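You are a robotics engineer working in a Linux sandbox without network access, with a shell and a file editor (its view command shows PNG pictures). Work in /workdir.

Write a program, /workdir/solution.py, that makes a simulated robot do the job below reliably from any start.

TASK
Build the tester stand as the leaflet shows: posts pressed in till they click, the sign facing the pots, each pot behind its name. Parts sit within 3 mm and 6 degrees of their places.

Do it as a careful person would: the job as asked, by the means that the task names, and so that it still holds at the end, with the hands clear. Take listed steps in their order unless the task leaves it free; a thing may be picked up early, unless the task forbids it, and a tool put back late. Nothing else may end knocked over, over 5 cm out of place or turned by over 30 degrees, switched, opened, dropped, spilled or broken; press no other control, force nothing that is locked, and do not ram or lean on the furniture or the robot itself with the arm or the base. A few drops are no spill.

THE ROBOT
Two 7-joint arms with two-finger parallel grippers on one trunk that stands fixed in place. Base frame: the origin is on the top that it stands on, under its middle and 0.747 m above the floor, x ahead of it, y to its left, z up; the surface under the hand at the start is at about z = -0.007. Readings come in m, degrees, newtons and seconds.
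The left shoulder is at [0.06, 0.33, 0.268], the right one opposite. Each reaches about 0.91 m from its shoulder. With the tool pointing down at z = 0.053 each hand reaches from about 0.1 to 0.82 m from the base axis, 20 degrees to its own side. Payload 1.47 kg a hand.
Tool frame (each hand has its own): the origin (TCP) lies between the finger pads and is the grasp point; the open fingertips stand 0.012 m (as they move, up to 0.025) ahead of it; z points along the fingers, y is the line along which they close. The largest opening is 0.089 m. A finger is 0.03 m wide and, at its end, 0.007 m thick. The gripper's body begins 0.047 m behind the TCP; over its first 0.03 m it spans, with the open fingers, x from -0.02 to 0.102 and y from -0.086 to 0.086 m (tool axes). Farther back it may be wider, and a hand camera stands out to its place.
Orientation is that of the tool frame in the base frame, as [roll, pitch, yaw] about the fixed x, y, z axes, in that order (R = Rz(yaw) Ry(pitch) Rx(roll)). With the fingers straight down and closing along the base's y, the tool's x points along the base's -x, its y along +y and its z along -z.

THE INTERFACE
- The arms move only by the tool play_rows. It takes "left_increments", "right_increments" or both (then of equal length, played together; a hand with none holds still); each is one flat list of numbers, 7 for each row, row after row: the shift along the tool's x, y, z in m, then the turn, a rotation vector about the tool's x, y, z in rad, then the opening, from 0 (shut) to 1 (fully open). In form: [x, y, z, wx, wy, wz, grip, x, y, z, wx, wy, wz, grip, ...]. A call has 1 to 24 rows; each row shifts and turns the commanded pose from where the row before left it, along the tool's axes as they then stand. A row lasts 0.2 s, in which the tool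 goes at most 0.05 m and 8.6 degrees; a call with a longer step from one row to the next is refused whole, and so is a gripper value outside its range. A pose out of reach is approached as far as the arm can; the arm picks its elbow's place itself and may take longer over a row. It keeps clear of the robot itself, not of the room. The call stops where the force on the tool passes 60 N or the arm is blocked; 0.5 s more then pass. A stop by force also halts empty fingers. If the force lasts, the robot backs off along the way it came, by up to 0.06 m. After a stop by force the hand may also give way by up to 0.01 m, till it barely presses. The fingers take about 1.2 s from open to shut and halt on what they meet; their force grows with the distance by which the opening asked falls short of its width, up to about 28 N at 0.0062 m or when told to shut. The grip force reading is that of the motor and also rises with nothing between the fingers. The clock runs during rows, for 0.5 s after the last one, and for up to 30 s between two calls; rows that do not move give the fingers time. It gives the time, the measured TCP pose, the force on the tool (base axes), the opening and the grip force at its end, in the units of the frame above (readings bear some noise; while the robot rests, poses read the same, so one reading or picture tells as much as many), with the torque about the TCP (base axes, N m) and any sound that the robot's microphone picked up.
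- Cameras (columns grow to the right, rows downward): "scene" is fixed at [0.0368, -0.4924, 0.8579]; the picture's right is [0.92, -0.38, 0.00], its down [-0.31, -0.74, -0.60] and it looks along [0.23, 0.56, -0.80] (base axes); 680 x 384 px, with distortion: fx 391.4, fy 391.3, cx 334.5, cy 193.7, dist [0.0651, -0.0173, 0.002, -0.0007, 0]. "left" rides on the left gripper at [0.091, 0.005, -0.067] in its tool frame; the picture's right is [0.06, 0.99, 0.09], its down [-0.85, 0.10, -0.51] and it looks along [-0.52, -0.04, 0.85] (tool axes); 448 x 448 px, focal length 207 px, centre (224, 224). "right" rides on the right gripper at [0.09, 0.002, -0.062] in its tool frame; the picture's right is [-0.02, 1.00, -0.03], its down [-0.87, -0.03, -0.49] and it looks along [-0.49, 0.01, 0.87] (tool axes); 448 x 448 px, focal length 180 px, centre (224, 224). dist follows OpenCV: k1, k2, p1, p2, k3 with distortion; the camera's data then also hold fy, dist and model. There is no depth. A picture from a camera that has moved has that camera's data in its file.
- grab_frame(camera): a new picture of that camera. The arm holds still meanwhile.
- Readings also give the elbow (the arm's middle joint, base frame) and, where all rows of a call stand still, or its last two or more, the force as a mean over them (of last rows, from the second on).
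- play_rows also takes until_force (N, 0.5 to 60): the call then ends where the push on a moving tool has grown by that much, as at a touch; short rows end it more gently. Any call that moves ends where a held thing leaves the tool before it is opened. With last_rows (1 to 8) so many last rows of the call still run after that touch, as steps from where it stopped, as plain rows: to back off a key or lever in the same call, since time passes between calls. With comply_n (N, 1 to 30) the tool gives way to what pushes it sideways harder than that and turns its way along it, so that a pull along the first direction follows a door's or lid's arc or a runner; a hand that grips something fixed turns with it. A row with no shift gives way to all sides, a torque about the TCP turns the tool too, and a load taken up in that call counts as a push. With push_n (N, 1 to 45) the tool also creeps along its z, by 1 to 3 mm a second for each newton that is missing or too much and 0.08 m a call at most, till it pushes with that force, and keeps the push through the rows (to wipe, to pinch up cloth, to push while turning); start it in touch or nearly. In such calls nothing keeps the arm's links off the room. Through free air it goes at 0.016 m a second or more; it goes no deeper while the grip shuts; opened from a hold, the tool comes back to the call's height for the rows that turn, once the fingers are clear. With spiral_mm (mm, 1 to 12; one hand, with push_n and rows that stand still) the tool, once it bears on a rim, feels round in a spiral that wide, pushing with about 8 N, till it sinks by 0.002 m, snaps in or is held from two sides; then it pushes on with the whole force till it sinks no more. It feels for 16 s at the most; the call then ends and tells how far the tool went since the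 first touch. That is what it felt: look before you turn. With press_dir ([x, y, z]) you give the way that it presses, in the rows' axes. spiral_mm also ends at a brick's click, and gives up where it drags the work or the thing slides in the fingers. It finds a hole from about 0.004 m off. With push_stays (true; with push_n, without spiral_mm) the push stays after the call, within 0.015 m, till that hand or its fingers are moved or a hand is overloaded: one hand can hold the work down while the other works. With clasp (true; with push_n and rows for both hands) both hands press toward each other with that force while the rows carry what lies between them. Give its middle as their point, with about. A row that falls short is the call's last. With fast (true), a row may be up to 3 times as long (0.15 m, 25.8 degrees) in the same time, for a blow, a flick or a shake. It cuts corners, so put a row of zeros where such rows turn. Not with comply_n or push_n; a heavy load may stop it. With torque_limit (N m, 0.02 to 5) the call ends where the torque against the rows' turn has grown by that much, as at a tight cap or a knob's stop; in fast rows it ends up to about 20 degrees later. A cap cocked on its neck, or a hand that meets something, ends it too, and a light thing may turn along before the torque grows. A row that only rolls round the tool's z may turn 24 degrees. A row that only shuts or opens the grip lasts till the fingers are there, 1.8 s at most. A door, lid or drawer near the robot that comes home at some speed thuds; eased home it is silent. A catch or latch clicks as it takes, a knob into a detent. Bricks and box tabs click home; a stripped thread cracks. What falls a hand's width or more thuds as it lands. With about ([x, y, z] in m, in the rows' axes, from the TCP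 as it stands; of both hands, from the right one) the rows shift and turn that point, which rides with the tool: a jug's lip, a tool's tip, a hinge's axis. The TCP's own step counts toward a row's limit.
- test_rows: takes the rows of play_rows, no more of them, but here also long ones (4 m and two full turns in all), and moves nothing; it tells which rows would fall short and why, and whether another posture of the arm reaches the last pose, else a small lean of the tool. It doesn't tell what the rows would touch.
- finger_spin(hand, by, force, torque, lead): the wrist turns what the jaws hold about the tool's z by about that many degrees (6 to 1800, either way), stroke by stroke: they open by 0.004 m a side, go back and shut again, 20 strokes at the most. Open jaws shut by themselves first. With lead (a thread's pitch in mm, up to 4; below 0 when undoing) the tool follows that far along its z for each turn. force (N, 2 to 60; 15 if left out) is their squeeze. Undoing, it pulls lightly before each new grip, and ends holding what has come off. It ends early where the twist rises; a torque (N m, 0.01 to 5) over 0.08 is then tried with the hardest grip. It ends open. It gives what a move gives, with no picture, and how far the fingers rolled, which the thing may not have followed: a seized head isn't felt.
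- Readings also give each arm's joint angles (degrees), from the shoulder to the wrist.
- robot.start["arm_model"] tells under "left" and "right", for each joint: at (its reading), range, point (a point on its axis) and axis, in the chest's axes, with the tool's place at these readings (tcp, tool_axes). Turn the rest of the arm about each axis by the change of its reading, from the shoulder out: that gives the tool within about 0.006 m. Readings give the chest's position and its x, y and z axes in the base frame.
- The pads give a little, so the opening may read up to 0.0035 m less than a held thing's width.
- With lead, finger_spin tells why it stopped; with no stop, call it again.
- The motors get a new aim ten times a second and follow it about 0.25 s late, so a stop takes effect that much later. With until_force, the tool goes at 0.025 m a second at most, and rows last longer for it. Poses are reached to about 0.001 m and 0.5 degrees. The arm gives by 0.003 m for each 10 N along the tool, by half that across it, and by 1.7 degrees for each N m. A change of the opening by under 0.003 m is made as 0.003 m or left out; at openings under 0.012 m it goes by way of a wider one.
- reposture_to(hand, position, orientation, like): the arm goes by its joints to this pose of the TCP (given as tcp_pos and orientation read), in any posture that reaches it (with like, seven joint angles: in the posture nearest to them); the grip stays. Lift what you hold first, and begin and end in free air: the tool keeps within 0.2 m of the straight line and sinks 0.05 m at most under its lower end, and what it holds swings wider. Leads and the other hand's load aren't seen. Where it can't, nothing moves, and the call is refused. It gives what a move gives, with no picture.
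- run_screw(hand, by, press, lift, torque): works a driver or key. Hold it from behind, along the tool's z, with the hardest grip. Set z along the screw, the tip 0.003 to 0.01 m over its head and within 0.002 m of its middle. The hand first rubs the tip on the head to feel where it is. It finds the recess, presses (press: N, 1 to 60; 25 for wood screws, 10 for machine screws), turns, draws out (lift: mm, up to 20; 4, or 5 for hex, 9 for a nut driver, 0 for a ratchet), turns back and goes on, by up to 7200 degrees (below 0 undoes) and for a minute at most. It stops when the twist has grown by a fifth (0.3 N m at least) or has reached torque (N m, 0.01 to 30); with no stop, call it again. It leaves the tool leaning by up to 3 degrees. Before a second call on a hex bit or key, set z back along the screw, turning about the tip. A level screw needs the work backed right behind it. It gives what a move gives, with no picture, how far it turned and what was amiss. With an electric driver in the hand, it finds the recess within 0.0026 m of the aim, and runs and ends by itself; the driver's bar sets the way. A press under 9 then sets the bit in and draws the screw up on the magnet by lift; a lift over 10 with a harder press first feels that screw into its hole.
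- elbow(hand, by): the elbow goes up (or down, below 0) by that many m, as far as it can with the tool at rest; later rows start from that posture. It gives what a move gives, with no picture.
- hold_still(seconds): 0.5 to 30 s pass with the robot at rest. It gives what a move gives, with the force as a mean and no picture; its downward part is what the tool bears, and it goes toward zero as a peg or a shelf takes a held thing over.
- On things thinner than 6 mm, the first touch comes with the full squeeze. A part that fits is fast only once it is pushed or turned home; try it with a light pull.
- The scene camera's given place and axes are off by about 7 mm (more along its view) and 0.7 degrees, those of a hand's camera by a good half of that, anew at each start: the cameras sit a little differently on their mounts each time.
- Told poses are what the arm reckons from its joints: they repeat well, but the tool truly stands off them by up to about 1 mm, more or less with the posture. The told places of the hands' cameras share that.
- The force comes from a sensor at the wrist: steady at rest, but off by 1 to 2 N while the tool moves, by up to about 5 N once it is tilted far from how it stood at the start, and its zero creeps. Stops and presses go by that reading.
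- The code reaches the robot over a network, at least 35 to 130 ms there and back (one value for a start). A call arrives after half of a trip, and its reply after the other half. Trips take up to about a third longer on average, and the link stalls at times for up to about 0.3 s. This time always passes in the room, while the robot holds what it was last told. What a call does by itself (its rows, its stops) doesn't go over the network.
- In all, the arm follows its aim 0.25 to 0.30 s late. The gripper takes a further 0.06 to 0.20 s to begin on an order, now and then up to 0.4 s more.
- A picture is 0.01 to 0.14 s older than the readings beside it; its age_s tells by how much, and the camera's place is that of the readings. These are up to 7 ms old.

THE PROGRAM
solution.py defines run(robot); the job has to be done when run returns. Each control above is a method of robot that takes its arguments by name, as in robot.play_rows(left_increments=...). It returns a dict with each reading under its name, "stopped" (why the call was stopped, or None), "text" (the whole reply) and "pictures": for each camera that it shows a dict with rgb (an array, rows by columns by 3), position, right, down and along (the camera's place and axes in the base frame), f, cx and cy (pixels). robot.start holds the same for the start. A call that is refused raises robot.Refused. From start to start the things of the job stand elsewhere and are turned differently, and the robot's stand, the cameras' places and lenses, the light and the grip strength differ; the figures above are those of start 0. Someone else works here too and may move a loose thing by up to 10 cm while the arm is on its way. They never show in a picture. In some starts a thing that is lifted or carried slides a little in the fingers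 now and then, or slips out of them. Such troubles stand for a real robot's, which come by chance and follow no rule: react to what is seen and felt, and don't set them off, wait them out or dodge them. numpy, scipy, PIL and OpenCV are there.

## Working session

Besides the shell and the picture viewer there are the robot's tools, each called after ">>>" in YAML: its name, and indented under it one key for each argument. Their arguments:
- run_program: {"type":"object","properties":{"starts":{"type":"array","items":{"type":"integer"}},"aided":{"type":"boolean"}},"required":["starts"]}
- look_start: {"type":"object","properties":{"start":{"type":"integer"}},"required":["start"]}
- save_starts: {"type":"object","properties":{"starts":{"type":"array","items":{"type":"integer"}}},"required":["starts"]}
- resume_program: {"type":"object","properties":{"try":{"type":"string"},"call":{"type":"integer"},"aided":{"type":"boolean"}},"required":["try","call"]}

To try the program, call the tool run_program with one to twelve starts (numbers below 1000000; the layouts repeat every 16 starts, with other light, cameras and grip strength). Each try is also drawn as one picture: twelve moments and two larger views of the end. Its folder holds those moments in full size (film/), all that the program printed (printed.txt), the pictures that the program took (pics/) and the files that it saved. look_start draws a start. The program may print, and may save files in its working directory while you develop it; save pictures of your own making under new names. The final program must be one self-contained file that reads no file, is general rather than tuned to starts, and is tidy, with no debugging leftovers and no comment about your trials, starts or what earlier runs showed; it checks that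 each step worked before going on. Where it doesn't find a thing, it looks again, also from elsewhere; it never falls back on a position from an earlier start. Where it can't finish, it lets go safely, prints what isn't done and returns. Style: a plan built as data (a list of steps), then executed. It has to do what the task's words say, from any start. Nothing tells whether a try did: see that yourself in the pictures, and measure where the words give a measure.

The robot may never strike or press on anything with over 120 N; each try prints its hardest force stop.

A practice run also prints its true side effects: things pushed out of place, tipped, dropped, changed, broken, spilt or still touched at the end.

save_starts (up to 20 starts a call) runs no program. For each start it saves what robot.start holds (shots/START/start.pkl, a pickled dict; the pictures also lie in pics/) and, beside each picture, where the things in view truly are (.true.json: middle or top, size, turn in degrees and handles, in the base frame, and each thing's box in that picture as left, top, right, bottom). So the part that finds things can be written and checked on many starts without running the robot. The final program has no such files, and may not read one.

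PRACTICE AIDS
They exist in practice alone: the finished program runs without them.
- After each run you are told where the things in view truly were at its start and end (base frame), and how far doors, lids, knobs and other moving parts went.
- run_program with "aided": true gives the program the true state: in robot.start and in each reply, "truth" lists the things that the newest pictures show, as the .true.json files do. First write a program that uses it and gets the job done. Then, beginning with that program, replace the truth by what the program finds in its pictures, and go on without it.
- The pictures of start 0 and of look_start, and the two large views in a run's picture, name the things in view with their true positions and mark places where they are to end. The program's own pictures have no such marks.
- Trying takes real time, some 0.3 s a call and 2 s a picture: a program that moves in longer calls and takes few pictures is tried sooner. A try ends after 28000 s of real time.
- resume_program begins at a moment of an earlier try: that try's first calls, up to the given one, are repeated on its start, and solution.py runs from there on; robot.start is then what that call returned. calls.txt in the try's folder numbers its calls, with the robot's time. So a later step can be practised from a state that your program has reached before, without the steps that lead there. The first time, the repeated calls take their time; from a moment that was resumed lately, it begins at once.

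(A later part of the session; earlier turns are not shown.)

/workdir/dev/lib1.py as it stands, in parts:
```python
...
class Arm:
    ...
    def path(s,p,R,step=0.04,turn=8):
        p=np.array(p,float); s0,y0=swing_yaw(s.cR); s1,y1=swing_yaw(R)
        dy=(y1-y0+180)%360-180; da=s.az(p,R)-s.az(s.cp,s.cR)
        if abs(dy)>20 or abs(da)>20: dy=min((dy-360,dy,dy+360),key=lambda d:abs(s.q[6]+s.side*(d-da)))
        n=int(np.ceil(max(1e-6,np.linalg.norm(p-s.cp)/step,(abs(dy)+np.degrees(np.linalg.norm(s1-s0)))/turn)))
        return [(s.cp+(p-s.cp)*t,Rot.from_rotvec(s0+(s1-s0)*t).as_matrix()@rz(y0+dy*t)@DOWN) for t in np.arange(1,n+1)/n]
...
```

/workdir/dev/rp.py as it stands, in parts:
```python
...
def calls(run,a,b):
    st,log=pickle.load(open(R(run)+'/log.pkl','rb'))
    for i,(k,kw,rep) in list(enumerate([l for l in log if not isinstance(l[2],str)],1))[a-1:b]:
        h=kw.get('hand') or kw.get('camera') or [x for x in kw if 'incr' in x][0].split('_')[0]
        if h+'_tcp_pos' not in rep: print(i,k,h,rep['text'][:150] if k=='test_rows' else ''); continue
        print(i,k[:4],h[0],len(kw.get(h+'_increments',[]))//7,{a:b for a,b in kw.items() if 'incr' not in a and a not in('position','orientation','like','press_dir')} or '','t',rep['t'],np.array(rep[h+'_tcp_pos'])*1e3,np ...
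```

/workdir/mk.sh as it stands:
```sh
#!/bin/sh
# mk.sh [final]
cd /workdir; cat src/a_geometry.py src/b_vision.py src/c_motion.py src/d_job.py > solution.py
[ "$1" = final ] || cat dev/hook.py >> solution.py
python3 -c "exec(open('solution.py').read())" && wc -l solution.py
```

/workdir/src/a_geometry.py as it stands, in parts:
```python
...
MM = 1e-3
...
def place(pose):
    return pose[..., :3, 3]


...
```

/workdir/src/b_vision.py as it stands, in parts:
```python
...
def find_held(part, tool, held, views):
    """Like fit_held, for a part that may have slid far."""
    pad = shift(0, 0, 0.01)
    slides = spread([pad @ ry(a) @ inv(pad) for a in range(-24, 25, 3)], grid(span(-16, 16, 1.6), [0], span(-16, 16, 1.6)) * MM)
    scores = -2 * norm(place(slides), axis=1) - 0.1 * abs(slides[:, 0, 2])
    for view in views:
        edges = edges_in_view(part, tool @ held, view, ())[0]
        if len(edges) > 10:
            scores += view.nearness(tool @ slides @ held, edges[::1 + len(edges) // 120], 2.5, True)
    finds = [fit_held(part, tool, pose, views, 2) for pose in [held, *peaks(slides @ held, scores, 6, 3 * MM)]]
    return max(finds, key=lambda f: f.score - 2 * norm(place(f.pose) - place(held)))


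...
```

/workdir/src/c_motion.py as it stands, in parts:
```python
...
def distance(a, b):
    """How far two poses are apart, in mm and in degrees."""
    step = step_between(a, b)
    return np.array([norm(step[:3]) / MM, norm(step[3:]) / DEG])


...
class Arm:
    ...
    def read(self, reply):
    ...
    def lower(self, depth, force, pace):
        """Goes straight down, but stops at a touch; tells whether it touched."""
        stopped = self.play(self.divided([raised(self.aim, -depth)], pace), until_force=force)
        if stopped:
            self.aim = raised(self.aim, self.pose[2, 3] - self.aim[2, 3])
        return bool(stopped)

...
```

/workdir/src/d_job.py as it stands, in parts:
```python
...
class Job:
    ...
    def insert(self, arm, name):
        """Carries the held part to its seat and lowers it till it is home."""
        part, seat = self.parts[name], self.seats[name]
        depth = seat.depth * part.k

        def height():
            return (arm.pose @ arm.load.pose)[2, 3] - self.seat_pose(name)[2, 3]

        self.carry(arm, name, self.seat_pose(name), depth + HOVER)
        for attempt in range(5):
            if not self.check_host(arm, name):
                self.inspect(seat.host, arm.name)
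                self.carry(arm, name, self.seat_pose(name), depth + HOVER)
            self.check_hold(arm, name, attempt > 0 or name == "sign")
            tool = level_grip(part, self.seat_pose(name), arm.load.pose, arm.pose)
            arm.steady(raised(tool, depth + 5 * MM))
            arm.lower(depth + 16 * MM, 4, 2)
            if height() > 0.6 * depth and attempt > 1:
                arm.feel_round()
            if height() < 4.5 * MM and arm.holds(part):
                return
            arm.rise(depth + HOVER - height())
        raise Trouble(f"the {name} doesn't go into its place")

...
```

```bash
cd /workdir && export OPENBLAS_NUM_THREADS=1 && python3 -c "
import sys; sys.path.insert(0,'dev')
from rp import *
calls('012_3',86,114)
print()
calls('012_3',226,244)
print()
calls('012_3',289,302)
" | cut -c1-200; cut -c1-200 runs/012_start13/printed.txt | grep -E 'hold|lower (2|3)|push|OFF|LOST'
```

```text
86 play r 2  t 113.4 [307.  188.6  83.2] [-179.9    0.    61.8] F [-0.1, 0.0, -0.3] o 22.7 q [ 64  30   0 102   0  49   3] 
87 test_rows right every row is in reach
88 grab_frame right 
89 grab_frame right 
90 play r 3  t 115.1 [306.7 188.4  71.8] [-179.9    0.1   61.8] F [0.0, -0.1, -0.1] o 22.7 q [ 64  30   0 102   0  47   3] 
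91 play r 2  t 116.1 [306.8 188.5  72.1] [-179.9    0.    61.8] F [0.0, -0.1, -0.2] o 22.7 q [ 64  30   0 102   0  47   3] 
92 play r 14 {'until_force': 4} t 118.0 [306.9 189.2  63.9] [-179.9    0.1   61.8] F [0.2, -0.1, -0.2] o 22.7 q [ 64  31   0 102   0  46   3] stopped in row 7 (right hand): the force on the tool chang
93 play r 2  t 119.0 [306.2 188.5  82.7] [-179.9    0.1   61.8] F [0.1, -0.1, -0.1] o 22.7 q [ 64  29   0 102   0  49   3] 
94 grab_frame right 
95 grab_frame right 
96 repo l 0 {'hand': 'left'} t 121.7 [265.9 453.7 248.4] [167.4   6.   24.4] F [-0.2, -0.1, 0.2] o 88.8 q [-40 -40  -1 147  10  82 -18] 
97 repo l 0 {'hand': 'left'} t 123.8 [302.6 372.7 245.2] [-179.7   28.3   90.2] F [-0.5, 0.2, 0.6] o 88.8 q [-32 -36   0 147  23  86  52] 
98 grab_frame left 
99 play r 3  t 125.3 [305.6 189.7  70.9] [179.9  -0.4  61.7] F [0.0, -0.1, 0.0] o 22.7 q [ 64  30   0 103   0  47   3] 
100 play r 2  t 126.3 [306.6 190.   71.8] [179.9  -0.4  61.7] F [0.2, -0.1, -0.1] o 22.7 q [ 64  30   0 102   0  47   3] 
101 play r 14 {'until_force': 4} t 128.2 [306.5 189.3  64.2] [179.8  -0.4  61.7] F [-0.2, -0.4, -0.1] o 22.7 q [ 64  31   0 103   0  46   3] stopped in row 6 (right hand): the force on the tool change
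102 play r 2  t 129.1 [306.9 189.8  83.4] [-179.9   -0.2   61.7] F [0.1, -0.1, -0.1] o 22.7 q [ 64  30   1 102   0  49   3] 
103 grab_frame right 
104 grab_frame right 
105 repo l 0 {'hand': 'left'} t 130.3 [303.5 373.8 246.5] [-179.9   28.3   90.1] F [-0.3, 0.1, 0.2] o 88.8 q [-33 -36   0 147  23  86  52] 
106 grab_frame left 
107 play r 3  t 131.8 [305.2 187.4  70.4] [-179.9   -3.7   61.7] F [0.2, 0.0, -0.3] o 22.7 q [ 64  28   1 107  -1  41   3] 
108 play r 2  t 132.8 [305.7 188.9  70.2] [179.6  -3.5  61.7] F [0.0, -0.2, -0.2] o 22.7 q [ 64  29   0 106  -1  41   4] 
109 play r 14 {'until_force': 4} t 134.3 [305.6 188.9  66.2] [179.6  -3.5  61.7] F [0.0, -0.1, 0.1] o 22.7 q [ 64  29   0 106  -1  41   4] stopped in row 4 (right hand): the force on the tool changed
110 play r 6 {'push_n': 10, 'spiral_mm': 4} t 139.8 [306.7 186.2  55.9] [-179.7   -3.6   61.9] F [-0.1, -0.1, 1.6] o 22.7 q [ 63  30   1 107  -1  39   3] stopped in row 6 (right hand): it sank and bea
111 play r 2  t 141.5 [306.8 186.2  55.9] [-179.6   -3.6   61.9] F [0.2, 0.0, 0.1] o 30.5 q [ 63  30   1 107  -1  39   3] 
112 play r 4  t 142.9 [306.5 186.8 115.4] [-179.6   -3.6   62. ] F [0.0, 0.0, -0.2] o 30.5 q [ 63  24   2 105  -1  47   3] 
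113 repo l 0 {'hand': 'left'} t 145.1 [265.6 454.5 248.3] [167.3   6.   24.5] F [-0.4, -0.1, -0.3] o 88.8 q [-40 -40  -1 147  10  83 -18] 
114 repo l 0 {'hand': 'left'} t 147.3 [220.3 529.8 250.2] [-179.9    0.   -40. ] F [-0.3, -0.3, 0.1] o 88.8 q [-51 -45   0 150   0  75 -91] 

226 grab_frame left 
227 grab_frame left 
228 play l 3  t 309.5 [310.   89.6 106.5] [-179.7   16.    92.3] F [-0.2, 0.0, -0.9] o 54.9 q [ 40 -17   0 160  26  29 111] 
229 play l 2  t 310.6 [311.   89.3 105.2] [179.6  16.1  92.1] F [-0.3, 0.0, -0.9] o 54.9 q [ 40 -17   0 161  26  28 111] 
230 play l 14 {'until_force': 4} t 312.2 [311.   89.5  98.2] [179.6  16.1  92.1] F [-0.3, 0.6, -0.3] o 54.9 q [ 41 -16   0 161  27  26 110] stopped in row 5 (left hand): the force on the tool changed 
231 play l 2  t 313.3 [310.8  89.7 117.1] [179.6  16.1  92.1] F [-0.1, 0.2, -1.1] o 54.9 q [ 39 -20   1 160  24  30 112] 
232 grab_frame left 
233 grab_frame left 
234 repo r 0 {'hand': 'right'} t 315.3 [ 280.4 -425.7  248.3] [-175.3    3.    26.1] F [0.2, 0.0, 0.0] o 0.0 q [-23 -43  -1 149   0  80 -50] 
235 repo r 0 {'hand': 'right'} t 316.8 [ 303.8 -305.9  247.3] [-172.3    8.4   12.7] F [0.3, -0.2, -0.1] o 0.0 q [  0 -38   0 146   6  82 -13] 
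236 repo r 0 {'hand': 'right'} t 318.9 [ 344.5 -195.   245.4] [-172.1   14.7   -1.2] F [0.4, -0.1, -0.1] o 0.0 q [ 16 -22   1 135  12  79  15] 
237 repo r 0 {'hand': 'right'} t 320.3 [386.5 -83.8 244.8] [-174.3   21.8  -14.7] F [0.4, -0.3, 0.1] o 0.0 q [ 24  -3   2 118  19  79  36] 
238 repo r 0 {'hand': 'right'} t 322.3 [427.9  26.  242.7] [179.8  27.9 -30.2] F [0.3, -0.3, -0.1] o 0.0 q [32 17  1 95 24 83 57] 
239 play r 2  t 324.1 [428.1  28.8 243.6] [-180.    28.3  -29.6] F [0.3, -0.2, 0.0] o 0.0 q [32 17  2 94 25 83 57] 
240 grab_frame right 
241 play l 3  t 325.6 [311.   90.9 105.9] [179.6  16.1  92.1] F [0.0, 0.0, -1.0] o 54.9 q [ 40 -18   0 161  26  28 110] 
242 play l 2  t 326.6 [311.   91.4 104.9] [-179.9   15.5   91.8] F [0.0, -0.1, -1.0] o 54.9 q [ 40 -17   1 160  25  29 111] 
243 play l 14 {'until_force': 4} t 329.4 [311.1  90.4  88.8] [180.   15.9  91.7] F [-0.4, 0.0, 0.7] o 54.9 q [ 41 -14   0 161  29  25 108] stopped in row 11 (left hand): the force on the tool changed
244 play l 2  t 330.6 [311.   91.1  88.7] [-179.7   15.5   91.8] F [-0.3, -0.1, 0.4] o 61.3 q [ 41 -14   0 161  28  25 108] 

289 grab_frame right 
290 play l 3  t 386.1 [309.6 118.8 152.3] [-179.9    0.4  -88.1] F [-0.5, -0.2, 0.1] o 5.3 q [ 41 -22  -1 152  -1  50 -47] 
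291 play l 2  t 387.1 [309.5 119.  150.9] [-179.9    0.4  -88.1] F [-0.3, 0.0, -0.1] o 5.3 q [ 41 -22  -1 152  -1  50 -47] 
292 play l 15 {'until_force': 4} t 388.7 [310.  118.6 145.2] [-179.9    0.4  -88.1] F [-0.5, -0.1, 0.2] o 5.3 q [ 41 -21  -1 152  -1  49 -47] stopped in row 5 (left hand): the force on the tool change
293 play l 2  t 389.7 [309.9 118.8 162.8] [-179.9    0.4  -88.1] F [-0.6, -0.4, -0.2] o 5.3 q [ 41 -23   0 151  -1  52 -47] 
294 grab_frame left 
295 grab_frame left 
296 repo r 0 {'hand': 'right'} t 391.0 [427.   58.8 278.3] [-180.    28.1  -29.8] F [0.5, 0.0, 0.1] o 0.0 q [35 20  1 85 25 88 62] 
297 grab_frame right 
298 play l 3  t 392.5 [310.3 119.4 151.8] [-179.9    0.4  -88.1] F [-0.4, -0.1, 0.0] o 5.3 q [ 41 -22  -1 152  -1  50 -47] 
299 play l 2  t 393.5 [309.9 119.2 152.7] [-179.9    0.4  -88.1] F [-0.4, -0.2, -0.2] o 5.3 q [ 41 -22  -1 152  -1  50 -47] 
300 play l 15 {'until_force': 4} t 396.4 [310.6 118.9 134.7] [-179.9    0.3  -88.1] F [-0.6, 0.1, 0.5] o 5.3 q [ 41 -20  -1 153  -1  47 -47] stopped in row 12 (left hand): the force on the tool change
301 play l 2  t 397.6 [310.6 118.9 134.6] [-179.9    0.3  -87.6] F [-0.3, 0.0, 0.2] o 12.0 q [ 41 -20   0 153  -1  47 -47] 
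302 play l 4  t 399.0 [310.  119.2 194.8] [-179.9    0.3  -87.6] F [-0.4, -0.2, 0.1] o 12.0 q [ 41 -26   0 147   0  59 -47] 
89|114   hold v27+0 [319.1 74.7 78.8] yaw -127 tilt 0 slid [0.0 -0.0 0.0] 0.0 ERR [-0.1 -0.6 -0.8] tyaw 162.0 ttilt 0 mytilt 0.2
92|120   lower 26.5 went 14.6 F [0.5 0.0 1.0]
101|133 inspect left post v30 OFF [0.1 -0.3 0.5] yaw 149.8 tilt 0.0 q0.88 ERR [0.1 -1.0 -0.4] tyaw 162.0 ttilt 0
114|151   push went [-0.1 -0.2 -1.3] F [-1.4 -1.6 21.1]
140|185   hold v38+0 [299.5 -105.2 79.6] yaw -137 tilt 0 slid [0.0 0.0 0.0] 0.0 ERR [0.5 -0.3 0.4] tyaw -62.0 ttilt 0 mytilt 0.2
143|191   lower 26.5 went 14.8 F [-0.1 -0.1 0.2]
152|204 inspect right post v41 OFF [-0.2 0.2 0.7] yaw -160.1 tilt 0.0 q0.92 ERR [0.3 -0.7 -0.8] tyaw -61.0 ttilt 0
164|222   push went [-0.2 -0.3 -1.4] F [-2.4 -1.5 21.6]
224|298   hold v58+0 [309.3 -17.8 110.6] yaw 84 tilt 16 slid [0.0 0.0 0.0] 0.0 ERR [0.5 -0.2 0.5] tyaw -96.0 ttilt 0 mytilt 0.2
227|304   lower 26.5 went 15.2 F [-0.3 0.5 1.0]
236|316 inspect shelf v61 OFF [0.4 0.4 -0.4] yaw -0.1 tilt 0.0 q0.86 ERR [-0.4 0.4 -0.4] tyaw -96.0 ttilt 0
267|354   hold v69+1 [313.1 12.9 152.3] yaw 84 tilt 0 slid [-0.3 -0.0 0.4] 0.2 ERR [0.1 0.2 0.1] tyaw -96.0 ttilt 0 mytilt 0.2
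269|358   lower 27.4 went 16.1 F [-0.3 -0.3 0.6]
283|378 inspect sign v73 OFF [0.5 0.3 -0.4] yaw 0.2 tilt 0.0 q0.85 ERR [0.3 0.3 -1.3] tyaw -96.0 ttilt 0
320|431   hold v81+1 [303.8 -66.2 138.3] yaw 84 tilt 8 slid [0.2 -1.4 1.3] 10.3 ERR [0.1 -0.6 0.2] tyaw -55.0 ttilt 10 mytilt 10.4
323|438   lower 37.0 went 24.9 F [-0.2 -0.1 0.1]
337|459 inspect cup v85 OFF [-0.4 -0.4 0.8] yaw -99.8 tilt 0.0 q0.95 ERR [-0.1 -0.5 0.9] tyaw -56.0 ttilt 0
363|495   hold v93+0 [247.1 63.6 70.6] yaw -26 tilt 16 slid [-0.0 0.0 0.0] 0.0 ERR [0.4 -0.4 -1.5] tyaw 59.0 ttilt 0 mytilt 0.2
365|500   lower 27.4 went 16.9 F [-0.1 -0.9 0.3]
374|511 inspect lemongrass pot v96 OFF [0.0 0.2 -0.3] yaw 30.1 tilt 0.0 q0.81 ERR [0.3 -0.2 0.4] tyaw 59.0 ttilt 0
402|547   hold v104+0 [239.5 -8.0 71.3] yaw -16 tilt 16 slid [-0.0 0.0 0.0] 0.0 ERR [0.3 0.5 -0.2] tyaw -57.0 ttilt 0 mytilt 0.0
405|553   lower 27.4 went 16.4 F [-0.1 -0.4 0.0]
414|565 inspect turmeric pot v107 OFF [-0.1 0.5 -0.3] yaw -30.0 tilt 0.0 q0.81 ERR [-0.3 -0.4 0.3] tyaw -57.0 ttilt 0
440|598   hold v115+0 [230.8 -78.8 71.5] yaw -16 tilt 16 slid [0.0 0.0 0.0] 0.0 ERR [-0.2 -0.4 -1.2] tyaw -157.0 ttilt 0 mytilt 0.1
443|604   lower 27.4 went 16.8 F [0.2 -0.5 -0.2]
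452|616 inspect vanilla pot v118 OFF [-0.9 0.5 -0.1] yaw 10.0 tilt 0.0 q0.80 ERR [-0.5 -0.6 0.2] tyaw -157.0 ttilt 0
```

```bash
cd /workdir && export OPENBLAS_NUM_THREADS=1 && python3 - <<'E'
import re
p='src/d_job.py'; s=open(p).read()
s=s.replace('''            arm.lower(depth + 16 * MM, 4, 2)
            if height() > 0.6 * depth and attempt > 1:
''','''            for force in (4, 7, 9):
                before = height()
                arm.lower(before + 11 * MM, force, 2)
                if height() < 2.5 * MM or height() > before - 0.5 * MM:
                    break
            if height() > 0.6 * depth and attempt > 0:
''')
open(p,'w').write(s)
p='src/b_vision.py'; s=open(p).read()
s=s.replace('''    return max(finds, key=lambda f: f.score - 2 * norm(place(f.pose) - place(held)))''',
'''    return max(finds, key=lambda f: f.score - min(0.06, 0.008 * distance(f.pose, held).sum()))''')
open(p,'w').write(s)
E
./mk.sh
```

```text
1644 solution.py
```

>>> run_program:
  starts: [0,1,2,4,5,6,7,8]
  aided: true

```text
start 0: the program ran to its end; ended at 684 s after 510 calls; force stops 0; side effects: none; picture: runs/013_start0/film.png
truly, at the start (base frame, m): top shelf middle [0.23, 0.391, 0.014], turned -102.0 degrees; sign middle [0.315, 0.327, 0.036], turned 95.0 degrees; spatula cup middle [0.274, -0.172, 0.019], turned 69.0 degrees; lemongrass tester middle [0.366, -0.281, 0.016], turned 27.0 degrees; turmeric tester middle [0.285, -0.299, 0.016], turned -152.0 degrees; vanilla tester middle [0.255, -0.235, 0.016], turned 177.0 degrees; post middle [0.36, -0.171, 0.036], turned -82.0 degrees; post middle [0.344, -0.223, 0.031], turned 10.0 degrees; tester stand leaflet middle [0.531, 0.034, 0.127], turned -81.0 degrees; tester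 pot tray middle [0.313, -0.239, 0.003], turned -82.0 degrees; card pack middle [0.655, -0.231, 0.008], turned -90.0 degrees; ribbon reel middle [0.665, -0.345, 0.008], turned -74.0 degrees; tester stand base middle [0.248, 0.017, 0.001], turned -83.0 degrees; twine spool middle [0.659, -0.453, 0.039], turned -118.0 degrees; tester board tray middle [0.259, 0.322, 0.002], turned -85.0 degrees; face cloth middle [0.619, -0.192, 0.653], its own corners [[0.516, -0.222, 0.637], [0.622, -0.26, 0.637], [0.738, -0.171, 0.686], [0.573, -0.091, 0.638]], 35% lying open
truly, at the end (base frame, m): top shelf middle [0.291, 0.022, 0.063], turned -83.0 degrees; sign middle [0.287, 0.05, 0.094], turned -83.0 degrees; spatula cup middle [0.297, -0.027, 0.069], turned -46.0 degrees; lemongrass tester middle [0.216, 0.085, 0.017], turned -161.0 degrees; turmeric tester middle [0.224, 0.015, 0.017], turned 13.0 degrees; vanilla tester middle [0.255, -0.235, 0.016], turned 177.0 degrees; post middle [0.28, 0.112, 0.033], turned -54.0 degrees; post middle [0.302, -0.066, 0.033], turned 40.0 degrees; tester pot tray middle [0.313, -0.239, 0.003], turned -82.0 degrees; tester stand base middle [0.248, 0.018, 0.001], turned -83.0 degrees; tester board tray middle [0.258, 0.322, 0.002], turned -85.0 degrees; tester stand leaflet middle [0.531, 0.034, 0.127], turned -81.0 degrees; mailer bundle middle [0.534, 0.461, 0.017], turned -88.0 degrees; card pack middle [0.655, -0.231, 0.008], turned -90.0 degrees; ribbon reel middle [0.665, -0.345, 0.008], turned -74.0 degrees
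129 [254.2 -235.4 14.9] yaw 81.9 tilt 0.0 q0.87 ERR [-0.8 -0.4 -1.1] tyaw 177.0 ttilt 0
492|658  choose right [255.3 -234.9 39.6] yaw -155 tilt 8 cost 0.2 open 57 
500|671   lower 45.0 went 44.5 F [-0.3 -0.8 -0.8]
the vanilla pot has moved; looking again
510|684 inspect vanilla pot v134 [254.1 -235.4 15.2] yaw 85.1 tilt 0.0 q0.89 ERR [-0.9 -0.4 -0.8] tyaw 177.0 ttilt 0
Stopped: the vanilla pot is not in its place.
Not done: mount vanilla pot, park right, park left
510|684 end, cpu 35 views 135

start 1: the program did not end by itself; ended at 447 s after 308 calls; force stops 0; side effects: none; picture: runs/013_start1/film.png
truly, at the start (base frame, m): top shelf middle [0.145, 0.48, 0.013], turned -169.0 degrees; sign middle [0.307, 0.431, 0.037], turned 97.0 degrees; spatula cup middle [0.362, -0.192, 0.019], turned 146.0 degrees; lemongrass tester middle [0.3, -0.188, 0.016], turned 59.0 degrees; turmeric tester middle [0.279, -0.058, 0.016], turned -64.0 degrees; vanilla tester middle [0.282, -0.133, 0.016], turned -33.0 degrees; post middle [0.343, -0.053, 0.007], turned -117.0 degrees; post middle [0.378, -0.115, 0.037], turned -84.0 degrees; card pack middle [0.664, -0.138, 0.007], turned -97.0 degrees; ribbon reel middle [0.625, -0.245, 0.005], turned -95.0 degrees; tester pot tray middle [0.318, -0.121, 0.002], turned -84.0 degrees; tester stand leaflet middle [0.506, 0.186, 0.126], turned -85.0 degrees; tester board tray middle [0.247, 0.425, 0.001], turned -83.0 degrees; twine spool middle [0.73, -0.328, 0.031], turned -74.0 degrees; tester stand base middle [0.26, 0.137, 0.0], turned -83.0 degrees; face cloth middle [0.631, -0.074, 0.651], its own corners [[0.527, -0.103, 0.635], [0.634, -0.141, 0.636], [0.75, -0.053, 0.684], [0.585, 0.028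, 0.637]], 35% lying open
truly, at the end (base frame, m): top shelf middle [0.307, 0.143, 0.066], turned -84.0 degrees; sign middle [0.303, 0.172, 0.099], turned -84.0 degrees; spatula cup middle [0.362, -0.192, 0.019], turned 146.0 degrees; lemongrass tester middle [0.3, -0.189, 0.016], turned 59.0 degrees; turmeric tester middle [0.248, -0.057, 0.016], turned -65.0 degrees; vanilla tester middle [0.282, -0.133, 0.016], turned -33.0 degrees; post middle [0.317, 0.048, 0.034], turned 136.0 degrees; post middle [0.295, 0.238, 0.034], turned -56.0 degrees; tester stand base middle [0.26, 0.138, 0.0], turned -83.0 degrees; tester stand leaflet middle [0.506, 0.186, 0.126], turned -85.0 degrees; tester pot tray middle [0.318, -0.121, 0.002], turned -84.0 degrees; tester board tray middle [0.247, 0.425, 0.001], turned -83.0 degrees; card pack middle [0.664, -0.138, 0.007], turned -97.0 degrees; ribbon reel middle [0.625, -0.245, 0.005], turned -95.0 degrees
e tool; the commanded pose is now the measured one
the right arm stopped: stopped in row 4 (right hand): the held thing left the tool; the commanded pose is now the measured one; looking again
144|199   LOST turmeric pot v39
150|216 inspect right post v42 [344.5 -36.3 7.7] yaw 91.2 tilt 90.0 q0.72 ERR [-0.5 0.7 0.7] tyaw -178.0 ttilt 90
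150|216  choose right [343.9 -6.0 25.9] yaw -89 tilt 20 cost 0.9 open 38 
157|230   lower 44.9 went 43.3 F [-0.9 -0.6 2.9]
160|232  picked open 22.1/22.1
161|233   stopped stopped in row 4 (right hand): the held thing left the tool; the commanded pose is now the measured one
the right arm stopped: stopped in row 4 (right hand): the held thing left the tool; the commanded pose is now the measured one; looking again
189|283 inspect right post v57 [344.6 -31.3 11.1] yaw 93.0 tilt 81.3 q0.69 ERR [-0.4 0.7 1.1] tyaw -142.0 ttilt 82
189|283  choose right [343.6 -9.0 32.9] yaw -87 tilt 21 cost 0.8 open 38 
196|296   lower 45.2 went 45.8 F [-0.1 -0.3 -0.3]
199|298  picked open 21.6/22.1
205|305   host True [-1.0 0.4 -0.0]
206|305   hold v62+0 [302.2 58.1 87.5] yaw 147 tilt 60 slid [0.0 0.0 -0.0] 0.0 ERR [-1.6 0.6 -0.4] tyaw 136.0 ttilt 1 mytilt 0.2
209|311   lower 26.5 went 14.7 F [-0.1 -0.6 0.4]
220|325 inspect right post v65 OFF [-0.2 0.0 0.5] yaw 50.2 tilt 0.0 q0.91 ERR [-0.1 0.6 -0.3] tyaw 136.0 ttilt 0
225|335   lower 16.0 went 10.6 F [-0.5 -0.7 0.9]
230|341   heard snap
230|341   push went [-0.3 -1.1 -1.2] F [-1.8 -2.6 14.4]
242|357 inspect shelf v68 [145.2 479.8 12.8] yaw -169.3 tilt 7.7 q0.99 ERR [0.2 -0.2 -0.2] tyaw -169.0 ttilt 8
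242|357  choose left [222.2 494.6 42.1] yaw 11 tilt 1 cost 0.6 open 68 
249|367   lower 45.0 went 44.6 F [0.3 0.3 0.4]
252|369  picked open 52.5/52.3
260|380   hold v73+0 [296.7 224.7 112.3] yaw 97 tilt 8 slid [0.0 0.0 0.0] 0.0 ERR [-0.8 0.7 0.3] tyaw -84.0 ttilt 0 mytilt 0.2
262|384   lower 27.1 went 9.1 F [-0.1 0.5 -0.7]
263|386   lower 17.9 went 7.8 F [0.0 0.0 0.7]
272|397 inspect shelf v76 OFF [0.3 0.2 -0.9] yaw -0.2 tilt 0.0 q0.89 ERR [-0.7 -0.3 -0.3] tyaw -84.0 ttilt 0
280|407 inspect sign v79 [307.4 431.1 37.1] yaw 96.8 tilt 0.0 q0.79 ERR [0.4 0.1 0.1] tyaw 97.0 ttilt 0
280|407  choose left [307.4 431.1 67.2] yaw -83 tilt 0 cost 0.1 open 21 
287|420   lower 44.9 went 44.3 F [0.4 0.2 0.5]
290|422  picked open 5.3/5.0
303|438   hold v84+1 [303.0 172.0 157.4] yaw 97 tilt 1 slid [0.3 -0.0 -2.4] 0.6 ERR [-0.1 0.2 1.2] tyaw -84.0 ttilt 0 mytilt 0.9
305|442   lower 28.1 went 16.0 F [0.1 0.4 0.7]

start 2: the program ran to its end; ended at 140 s after 110 calls; force stops 0; side effects: none; picture: runs/013_start2/film.png
truly, at the start (base frame, m): top shelf middle [0.153, 0.509, 0.016], turned 14.0 degrees; sign middle [0.319, 0.501, 0.046], turned 98.0 degrees; spatula cup middle [0.268, -0.049, 0.027], turned 118.0 degrees; lemongrass tester middle [0.254, -0.201, 0.024], turned 159.0 degrees; turmeric tester middle [0.251, -0.12, 0.024], turned 72.0 degrees; vanilla tester middle [0.369, -0.195, 0.024], turned 58.0 degrees; post middle [0.367, -0.044, 0.046], turned -88.0 degrees; post middle [0.369, -0.112, 0.046], turned -85.0 degrees; tester stand leaflet middle [0.52, 0.179, 0.138], turned -84.0 degrees; tester pot tray middle [0.307, -0.115, 0.009], turned -88.0 degrees; tester board tray middle [0.257, 0.492, 0.008], turned -82.0 degrees; mailer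 bundle middle [0.555, 0.586, 0.021], turned -73.0 degrees; tester stand base middle [0.254, 0.149, 0.007], turned -84.0 degrees; ribbon reel middle [0.584, -0.242, 0.013], turned -55.0 degrees; card pack middle [0.666, -0.11, 0.014], turned -94.0 degrees
truly, at the end (base frame, m): top shelf middle [0.153, 0.509, 0.016], turned 14.0 degrees; sign middle [0.319, 0.501, 0.046], turned 98.0 degrees; spatula cup middle [0.268, -0.049, 0.027], turned 118.0 degrees; lemongrass tester middle [0.254, -0.201, 0.024], turned 159.0 degrees; turmeric tester middle [0.251, -0.12, 0.024], turned 72.0 degrees; post middle [0.291, 0.252, 0.043], turned -55.0 degrees; tester stand base middle [0.253, 0.148, 0.007], turned -84.0 degrees; tester stand leaflet middle [0.52, 0.179, 0.138], turned -84.0 degrees; tester board tray middle [0.257, 0.492, 0.008], turned -82.0 degrees; tester pot tray middle [0.307, -0.115, 0.009], turned -88.0 degrees; mailer bundle middle [0.555, 0.586, 0.021], turned -73.0 degrees
 0 mytilt 3.2
98|122   lower 27.6 went 13.3 F [-0.1 0.7 1.0]
99|124   heard snap
99|124   lower 14.3 went 1.5 F [0.8 1.5 -1.7]
109|140 REFUSED reposture_to it found no way there; nothing moved
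Stopped: the right arm can't go there (it found no way there; nothing moved).
Not done: mount left post, press left post, mount right post, press right post, mount shelf, mount sign, mount cup, mount lemongrass pot, mount turmeric pot, mount vanilla pot, park right, park left
109|140 end, cpu 10 views 31

start 4: the program ran to its end; ended at 678 s after 482 calls; force stops 0; side effects: none; picture: runs/013_start4/film.png
truly, at the start (base frame, m): top shelf middle [0.184, 0.501, 0.013], turned -163.0 degrees; sign middle [0.336, 0.459, 0.041], turned 90.0 degrees; spatula cup middle [0.31, -0.2, 0.021], turned 38.0 degrees; lemongrass tester middle [0.226, -0.128, 0.018], turned -162.0 degrees; turmeric tester middle [0.223, -0.069, 0.018], turned -102.0 degrees; vanilla tester middle [0.208, -0.22, 0.018], turned 159.0 degrees; post middle [0.33, -0.066, 0.041], turned -93.0 degrees; post middle [0.326, -0.135, 0.041], turned -93.0 degrees; tester stand leaflet middle [0.523, 0.158, 0.12], turned -89.0 degrees; tester pot tray middle [0.262, -0.132, 0.003], turned -93.0 degrees; tester stand base middle [0.242, 0.142, 0.001], turned -91.0 degrees; tester board tray middle [0.272, 0.46, 0.002], turned -90.0 degrees; card pack middle [0.588, -0.146, 0.009], turned -63.0 degrees; mould base middle [0.569, 0.138, 0.641], turned -91.0 degrees; ribbon reel middle [0.56, -0.277, 0.006], turned -120.0 degrees
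truly, at the end (base frame, m): top shelf middle [0.291, 0.141, 0.071], turned -91.0 degrees; sign middle [0.292, 0.173, 0.106], turned -91.0 degrees; spatula cup middle [0.291, 0.085, 0.078], turned -62.0 degrees; lemongrass tester middle [0.222, 0.109, 0.032], turned -80.0 degrees; turmeric tester middle [0.223, -0.069, 0.018], turned -102.0 degrees; vanilla tester middle [0.208, -0.22, 0.018], turned 159.0 degrees; post middle [0.292, 0.243, 0.038], turned -63.0 degrees; post middle [0.29, 0.04, 0.038], turned -68.0 degrees; tester stand base middle [0.242, 0.142, 0.001], turned -91.0 degrees; tester board tray middle [0.272, 0.46, 0.002], turned -90.0 degrees; tester pot tray middle [0.262, -0.132, 0.003], turned -93.0 degrees; tester stand leaflet middle [0.523, 0.158, 0.12], turned -89.0 degrees; mailer bundle middle [0.589, 0.541, 0.012], turned -109.0 degrees
o way there; nothing moved
458|658 REFUSED reposture_to it found no way there; nothing moved
the lemongrass pot can't be set down as it is held; looking again
460|665   lower 147.6 went 84.3 F [0.2 -0.3 0.4]
470|677 inspect lemongrass pot v115 [221.9 108.6 31.8] yaw 92.5 tilt 0.0 q0.86 ERR [-0.1 -0.4 -0.2] tyaw -80.0 ttilt 0
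Stopped: the lemongrass pot is not in its place.
Not done: mount lemongrass pot, mount turmeric pot, mount vanilla pot, park right, park left
470|677 end, cpu 50 views 116

start 5: the program did not end by itself; ended at 323 s after 228 calls; force stops 0; side effects: none; picture: runs/013_start5/film.png
truly, at the start (base frame, m): top shelf middle [0.199, 0.371, 0.018], turned -93.0 degrees; sign middle [0.305, 0.366, 0.04], turned 87.0 degrees; spatula cup middle [0.158, -0.23, 0.023], turned 149.0 degrees; lemongrass tester middle [0.17, -0.109, 0.02], turned 128.0 degrees; turmeric tester middle [0.183, -0.178, 0.02], turned -149.0 degrees; vanilla tester middle [0.275, -0.237, 0.02], turned -175.0 degrees; post middle [0.281, -0.129, 0.036], turned -157.0 degrees; post middle [0.274, -0.167, 0.04], turned -21.0 degrees; tester stand leaflet middle [0.49, 0.09, 0.124], turned -86.0 degrees; card pack middle [0.547, -0.204, 0.012], turned -130.0 degrees; ribbon reel middle [0.512, -0.343, 0.01], turned -92.0 degrees; twine spool middle [0.554, -0.447, 0.042], turned -112.0 degrees; tester stand base middle [0.213, 0.083, 0.005], turned -93.0 degrees; tester pot tray middle [0.216, -0.165, 0.006], turned -92.0 degrees; tester board tray middle [0.247, 0.369, 0.005], turned -93.0 degrees; mailer bundle middle [0.598, 0.465, 0.017], turned -91.0 degrees
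truly, at the end (base frame, m): top shelf middle [0.258, 0.081, 0.067], turned -93.0 degrees; sign middle [0.305, 0.366, 0.04], turned 87.0 degrees; spatula cup middle [0.158, -0.23, 0.023], turned 149.0 degrees; lemongrass tester middle [0.169, -0.109, 0.02], turned 127.0 degrees; turmeric tester middle [0.183, -0.178, 0.02], turned -149.0 degrees; vanilla tester middle [0.274, -0.238, 0.02], turned -175.0 degrees; post middle [0.253, -0.01, 0.038], turned -141.0 degrees; post middle [0.263, 0.172, 0.038], turned -26.0 degrees; tester board tray middle [0.247, 0.369, 0.005], turned -93.0 degrees; mailer bundle middle [0.598, 0.465, 0.017], turned -91.0 degrees; twine spool middle [0.554, -0.447, 0.042], turned -112.0 degrees; ribbon reel middle [0.512, -0.343, 0.01], turned -92.0 degrees; tester pot tray middle [0.216, -0.165, 0.006], turned -92.0 degrees
 base [213.7 82.7 4.7] yaw -92.7 tilt 0.0 s 0.9597 ERR [0.7 -0.3 -0.3] tyaw -93.0 ttilt 0
55|69 survey left missing []
65|92 survey right missing []
71|107 inspect left post v22 [273.3 -167.4 39.1] yaw 0.0 tilt 0.0 q0.78 ERR [-0.7 -0.4 -0.9] tyaw -21.0 ttilt 0
71|107  choose right [273.3 -167.4 57.8] yaw -110 tilt 0 cost 0.1 open 37 
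77|117   lower 50.4 went 50.1 F [-0.3 -0.1 -0.2]
80|119  picked open 21.1/21.1
91|132   hold v27+1 [262.6 171.2 83.3] yaw -113 tilt 0 slid [0.8 0.0 0.8] 2.3 ERR [0.1 0.4 -0.9] tyaw -24.0 ttilt 0 mytilt 2.2
94|137   lower 26.6 went 6.6 F [0.0 0.0 -0.1]
95|138   lower 20.0 went 0.2 F [0.2 0.1 -0.5]
100|141   hold v30+1 [261.6 170.1 82.3] yaw -113 tilt 3 slid [0.2 0.0 0.8] 1.4 ERR [-0.5 0.2 0.0] tyaw -24.0 ttilt 2 mytilt 1.2
103|145   lower 26.1 went 4.8 F [-0.5 -0.2 0.2]
104|146   lower 21.3 went 0.4 F [0.0 0.2 0.0]
105|150   stopped stopped in row 6 (right hand): it sank and bears again, or is held from two sides; the commanded pose is now the measured one
116|169 inspect left post v34 OFF [-0.2 0.0 -0.0] yaw 160.2 tilt 0.0 q0.93 ERR [-0.1 -0.0 -2.3] tyaw -25.0 ttilt 0
121|179   lower 16.0 went 10.3 F [0.0 0.0 0.6]
128|187   heard snap
128|187   push went [-0.9 0.1 -1.4] F [-0.8 -1.7 16.8]
138|202 inspect right post v37 [279.9 -129.8 33.8] yaw -0.0 tilt 0.0 q0.80 ERR [-0.1 -0.8 -2.2] tyaw -157.0 ttilt 0
138|202  choose right [279.9 -129.8 52.5] yaw -139 tilt 0 cost 0.2 open 37 
145|214   lower 50.6 went 50.3 F [0.2 0.0 0.1]
148|216  picked open 20.8/21.1
154|220   hold v42+0 [253.1 -9.8 82.2] yaw -123 tilt 0 slid [0.0 -0.0 0.0] 0.0 ERR [-0.3 -0.4 -1.9] tyaw -141.0 ttilt 1 mytilt 0.1
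157|226   lower 26.4 went 15.3 F [0.2 0.1 0.5]
166|239 inspect right post v45 OFF [-0.2 0.1 1.1] yaw -159.9 tilt 0.0 q0.90 ERR [-0.1 -0.4 -1.4] tyaw -141.0 ttilt 0
171|249   lower 16.0 went 9.8 F [0.1 0.1 0.3]
176|255   heard snap
176|255   push went [0.4 -0.1 -1.3] F [-1.1 -0.7 14.4]
188|272 inspect shelf v48 [200.0 371.0 17.6] yaw -92.8 tilt 0.0 q0.97 ERR [1.0 -0.0 -0.4] tyaw -93.0 ttilt 0
188|272  choose left [203.8 449.9 37.6] yaw -93 tilt 16 cost 0.5 open 66 
196|284   lower 44.9 went 44.8 F [0.0 -0.8 0.2]
199|286  picked open 49.9/49.9
207|293   hold v53+0 [261.7 159.4 113.2] yaw -93 tilt 16 slid [-0.0 0.0 -0.0] 0.0 ERR [1.0 -0.5 -0.3] tyaw -93.0 ttilt 0 mytilt 0.2
210|299   lower 26.7 went 14.8 F [0.3 -0.3 0.5]
219|311 inspect shelf v56 OFF [-0.0 -0.5 -0.3] yaw -0.3 tilt 0.0 q0.89 ERR [0.2 -0.2 0.2] tyaw -93.0 ttilt 0
228|323   LOST sign v59

start 6: the program ran to its end; ended at 619 s after 471 calls; force stops 0; side effects: none; picture: runs/013_start6/film.png
truly, at the start (base frame, m): top shelf middle [0.226, 0.347, 0.015], turned -91.0 degrees; sign middle [0.329, 0.344, 0.037], turned 89.0 degrees; spatula cup middle [0.228, -0.279, 0.019], turned 27.0 degrees; lemongrass tester middle [0.234, -0.159, 0.017], turned -157.0 degrees; turmeric tester middle [0.335, -0.279, 0.017], turned -73.0 degrees; vanilla tester middle [0.244, -0.219, 0.017], turned -23.0 degrees; post middle [0.328, -0.156, 0.037], turned -180.0 degrees; post middle [0.327, -0.217, 0.037], turned -90.0 degrees; tester stand leaflet middle [0.509, 0.046, 0.118], turned -97.0 degrees; ribbon reel middle [0.533, -0.345, 0.008], turned -129.0 degrees; card pack middle [0.6, -0.248, 0.009], turned -121.0 degrees; tester pot tray middle [0.271, -0.217, 0.003], turned -90.0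 degrees; tester stand base middle [0.247, 0.059, 0.002], turned -91.0 degrees; twine spool middle [0.65, -0.441, 0.037], turned -63.0 degrees
truly, at the end (base frame, m): top shelf middle [0.29, 0.058, 0.063], turned -91.0 degrees; sign middle [0.29, 0.086, 0.094], turned -91.0 degrees; spatula cup middle [0.289, 0.01, 0.069], turned -77.0 degrees; lemongrass tester middle [0.224, 0.13, 0.018], turned -82.0 degrees; turmeric tester middle [0.222, 0.059, 0.018], turned 100.0 degrees; vanilla tester middle [0.22, -0.011, 0.018], turned 118.0 degrees; post middle [0.291, 0.146, 0.034], turned -157.0 degrees; tester board tray middle [0.272, 0.346, 0.003], turned -91.0 degrees; tester pot tray middle [0.271, -0.217, 0.003], turned -90.0 degrees; ribbon reel middle [0.533, -0.345, 0.008], turned -129.0 degrees
se right [246.2 -217.6 42.3] yaw -152 tilt 16 cost 0.5 open 56 
444|585   lower 45.1 went 44.3 F [-0.3 0.1 0.0]
447|587  picked open 40.7/40.4
454|594   hold v117+0 [217.4 -10.2 72.2] yaw -11 tilt 16 slid [-0.0 0.0 0.0] 0.0 ERR [-0.6 0.5 -0.1] tyaw 118.0 ttilt 0 mytilt 0.1
457|599   lower 27.5 went 17.3 F [-0.6 -0.1 0.3]
467|612 inspect vanilla pot v120 OFF [-0.1 -0.7 -0.8] yaw -50.0 tilt 0.0 q0.75 ERR [-0.7 -0.0 -0.1] tyaw 118.0 ttilt 0
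The tester stand is built.
471|619 end, cpu 34 views 121

start 7: the program ran to its end; ended at 206 s after 152 calls; force stops 0; side effects: none; picture: runs/013_start7/film.png
truly, at the start (base frame, m): top shelf middle [0.242, 0.44, 0.014], turned -150.0 degrees; sign middle [0.391, 0.368, 0.035], turned 84.0 degrees; spatula cup middle [0.268, -0.113, 0.019], turned 22.0 degrees; lemongrass tester middle [0.257, -0.172, 0.017], turned -97.0 degrees; turmeric tester middle [0.252, -0.255, 0.017], turned -150.0 degrees; vanilla tester middle [0.333, -0.238, 0.017], turned -121.0 degrees; post middle [0.333, -0.107, 0.032], turned -120.0 degrees; post middle [0.381, -0.17, 0.01], turned -178.0 degrees; tester stand leaflet middle [0.553, 0.045, 0.124], turned -91.0 degrees; tester pot tray middle [0.296, -0.18, 0.003], turned -95.0 degrees; tester stand base middle [0.273, 0.086, 0.002], turned -94.0 degrees; tester board tray middle [0.319, 0.38, 0.002], turned -96.0 degrees; ribbon reel middle [0.56, -0.343, 0.008], turned -123.0 degrees; card pack middle [0.619, -0.249, 0.01], turned -109.0 degrees; mailer bundle middle [0.632, 0.439, 0.015], turned -78.0 degrees
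truly, at the end (base frame, m): top shelf middle [0.242, 0.44, 0.014], turned -150.0 degrees; sign middle [0.391, 0.368, 0.035], turned 84.0 degrees; spatula cup middle [0.268, -0.113, 0.019], turned 22.0 degrees; lemongrass tester middle [0.257, -0.172, 0.017], turned -97.0 degrees; vanilla tester middle [0.333, -0.238, 0.017], turned -121.0 degrees; post middle [0.323, 0.173, 0.034], turned -97.0 degrees; post middle [0.381, -0.17, 0.01], turned -178.0 degrees; tester stand base middle [0.273, 0.085, 0.002], turned -94.0 degrees; tester board tray middle [0.319, 0.38, 0.002], turned -96.0 degrees; tester stand leaflet middle [0.553, 0.045, 0.124], turned -91.0 degrees; tester pot tray middle [0.296, -0.18, 0.003], turned -95.0 degrees
R [-0.7 -0.8 0.2] tyaw -97.0 ttilt 0
108|139   lower 16.0 went 11.6 F [0.1 -0.4 0.9]
115|146   heard snap
115|146   push went [0.1 -0.5 -1.3] F [-0.2 -2.4 15.4]
151|206 REFUSED reposture_to it found no way there; nothing moved
Stopped: the right arm can't go there (it found no way there; nothing moved).
Not done: mount right post, press right post, mount shelf, mount sign, mount cup, mount lemongrass pot, mount turmeric pot, mount vanilla pot, park right, park left
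151|206 end, cpu 24 views 46

start 8: the program ran to its end; ended at 576 s after 438 calls; force stops 0; side effects: none; picture: runs/013_start8/film.png
truly, at the start (base frame, m): top shelf middle [0.223, 0.44, 0.014], turned 155.0 degrees; sign middle [0.383, 0.392, 0.043], turned 85.0 degrees; spatula cup middle [0.221, -0.097, 0.025], turned 116.0 degrees; lemongrass tester middle [0.23, -0.248, 0.022], turned 25.0 degrees; turmeric tester middle [0.235, -0.171, 0.022], turned 123.0 degrees; vanilla tester middle [0.333, -0.227, 0.022], turned 76.0 degrees; post middle [0.351, -0.107, 0.043], turned 27.0 degrees; post middle [0.347, -0.172, 0.043], turned -93.0 degrees; tester stand leaflet middle [0.54, 0.083, 0.141], turned -94.0 degrees; tester pot tray middle [0.287, -0.169, 0.008], turned -93.0 degrees; tester stand base middle [0.269, 0.101, 0.006], turned -93.0 degrees; card pack middle [0.618, -0.234, 0.013], turned -119.0 degrees; tester board tray middle [0.323, 0.397, 0.006], turned -95.0 degrees; ribbon reel middle [0.567, -0.336, 0.01], turned -95.0 degrees; twine spool middle [0.648, -0.409, 0.042], turned -115.0 degrees; mailer bundle middle [0.639, 0.47, 0.019], turned -93.0 degrees
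truly, at the end (base frame, m): top shelf middle [0.316, 0.099, 0.072], turned -93.0 degrees; sign middle [0.318, 0.129, 0.105], turned -93.0 degrees; spatula cup middle [0.313, 0.047, 0.078], turned 62.0 degrees; lemongrass tester middle [0.247, 0.177, 0.023], turned 180.0 degrees; turmeric tester middle [0.243, 0.102, 0.023], turned -103.0 degrees; vanilla tester middle [0.24, 0.026, 0.023], turned -118.0 degrees; post middle [0.321, 0.194, 0.04], turned 55.0 degrees; post middle [0.311, 0.003, 0.04], turned -75.0 degrees; tester board tray middle [0.323, 0.397, 0.007], turned -95.0 degrees; tester pot tray middle [0.287, -0.169, 0.008], turned -93.0 degrees
530  choose right [333.2 -226.8 45.6] yaw -159 tilt 0 cost 0.4 open 60 
411|541   lower 45.1 went 46.0 F [0.3 -0.1 -0.1]
414|543  picked open 43.7/43.5
421|550   hold v107+0 [239.1 26.2 74.4] yaw 7 tilt 0 slid [-0.0 -0.0 0.0] 0.0 ERR [0.2 0.2 -0.0] tyaw -118.0 ttilt 0 mytilt 0.1
424|556   lower 28.7 went 18.0 F [0.0 -0.3 0.6]
433|567 inspect vanilla pot v110 OFF [0.1 0.6 -0.3] yaw 29.9 tilt 0.0 q0.79 ERR [0.4 0.4 1.2] tyaw -118.0 ttilt 0
The tester stand is built.
438|576 end, cpu 29 views 111
```

```bash
cd /workdir && ls runs/013_start1 runs/013_start5; tail -3 runs/013_start1/calls.txt runs/013_start5/calls.txt | cut -c1-200; tail -c 600 runs/013_start5/printed.txt; ls runs/013_start1/pics | tail -3;  ls runs/013_start5/pics | tail -6; free -g; nproc; echo; grep -n -A400 'inspect turmeric' runs/013_start0/printed.txt | cut -c1-150 | head -24
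```

```text
runs/013_start1:
calls.txt
film
film.png
pics
printed.txt
solution.py

runs/013_start5:
calls.txt
film
film.png
pics
printed.txt
solution.py
-1.3] F [-1.1 -0.7 14.4]
188|272 inspect shelf v48 [200.0 371.0 17.6] yaw -92.8 tilt 0.0 q0.97 ERR [1.0 -0.0 -0.4] tyaw -93.0 ttilt 0
188|272  choose left [203.8 449.9 37.6] yaw -93 tilt 16 cost 0.5 open 66 
196|284   lower 44.9 went 44.8 F [0.0 -0.8 0.2]
199|286  picked open 49.9/49.9
207|293   hold v53+0 [261.7 159.4 113.2] yaw -93 tilt 16 slid [-0.0 0.0 -0.0] 0.0 ERR [1.0 -0.5 -0.3] tyaw -93.0 ttilt 0 mytilt 0.2
210|299   lower 26.7 went 14.8 F [0.3 -0.3 0.5]
219|311 inspect shelf v56 OFF [-0.0 -0.5 -0.3] yaw -0.3 tilt 0.0 q0.89 ERR [0.2 -0.2 0.2] tyaw -93.0 ttilt 0
228|323   LOST sign v59
338_left.png
345_right.json
345_right.png
259_left.json
259_left.png
261_left.json
261_left.png
263_left.json
263_left.png
               total        used        free      shared  buff/cache   available
Mem:               3           0           3           0           0           3
Swap:              0           0           0
2

57:364|478 inspect turmeric pot v93 [284.8 -299.6 15.3] yaw -0.0 tilt 0.0 q0.93 ERR [-0.2 -0.6 -0.7] tyaw -152.0 ttilt 0
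58-364|478  choose right [287.3 -299.1 40.8] yaw -168 tilt 16 cost 0.5 open 57 
59-372|492   lower 44.9 went 44.5 F [-0.9 -1.1 -0.7]
60-375|494  picked open 40.9/40.6
61-383|503   hold v98+0 [220.4 14.3 70.4] yaw -3 tilt 16 slid [0.0 0.0 0.0] 0.0 ERR [-0.2 -0.9 -1.7] tyaw 13.0 ttilt 0 mytilt 0.1
62-386|508   lower 27.9 went 18.1 F [-0.4 -1.0 -0.5]
63:396|521 inspect turmeric pot v101 OFF [-0.9 -0.1 -0.8] yaw 29.8 tilt 0.0 q0.82 ERR [-0.8 -0.0 -1.0] tyaw 13.0 ttilt 0
64-403|531 inspect vanilla pot v104 [254.3 -235.4 15.1] yaw -0.0 tilt 0.0 q0.88 ERR [-0.7 -0.4 -0.9] tyaw 177.0 ttilt 0
65-403|531  choose right [255.5 -234.9 39.7] yaw -158 tilt 8 cost 0.2 open 57 
66-410|544   lower 45.1 went 44.5 F [-0.3 -0.9 -0.8]
67-the vanilla pot has moved; looking again
68-420|556 inspect vanilla pot v109 [254.1 -235.4 15.1] yaw 82.2 tilt 0.0 q0.88 ERR [-0.9 -0.4 -0.9] tyaw 177.0 ttilt 0
69-420|556  choose right [255.3 -235.0 39.7] yaw -159 tilt 8 cost 0.2 open 57 
70-428|569   lower 44.7 went 45.2 F [-0.3 -0.2 -1.4]
71-the vanilla pot has moved; looking again
72-438|582 inspect vanilla pot v114 [254.3 -235.5 15.2] yaw 81.5 tilt 0.0 q0.90 ERR [-0.7 -0.5 -0.8] tyaw 177.0 ttilt 0
73-438|582  choose right [255.4 -234.9 39.9] yaw -155 tilt 8 cost 0.2 open 57 
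74-446|595   lower 44.5 went 44.5 F [-0.5 -0.4 -1.0]
75-the vanilla pot has moved; looking again
76-456|608 inspect vanilla pot v119 [254.2 -235.2 15.1] yaw 85.1 tilt 0.0 q0.88 ERR [-0.8 -0.2 -0.9] tyaw 177.0 ttilt 0
77-456|608  choose right [255.3 -234.5 39.8] yaw -149 tilt 8 cost 0.2 open 57 
78-464|620   lower 44.5 went 44.2 F [-0.7 -1.0 -0.6]
79-the vanilla pot has moved; looking again
80-474|633 inspect vanilla pot v124 [254.1 -235.3 15.0] yaw 90.9 tilt 0.0 q0.88 ERR [-0.9 -0.3 -1.0] tyaw 177.0 ttilt 0tail: option used in invalid context -- 3
```

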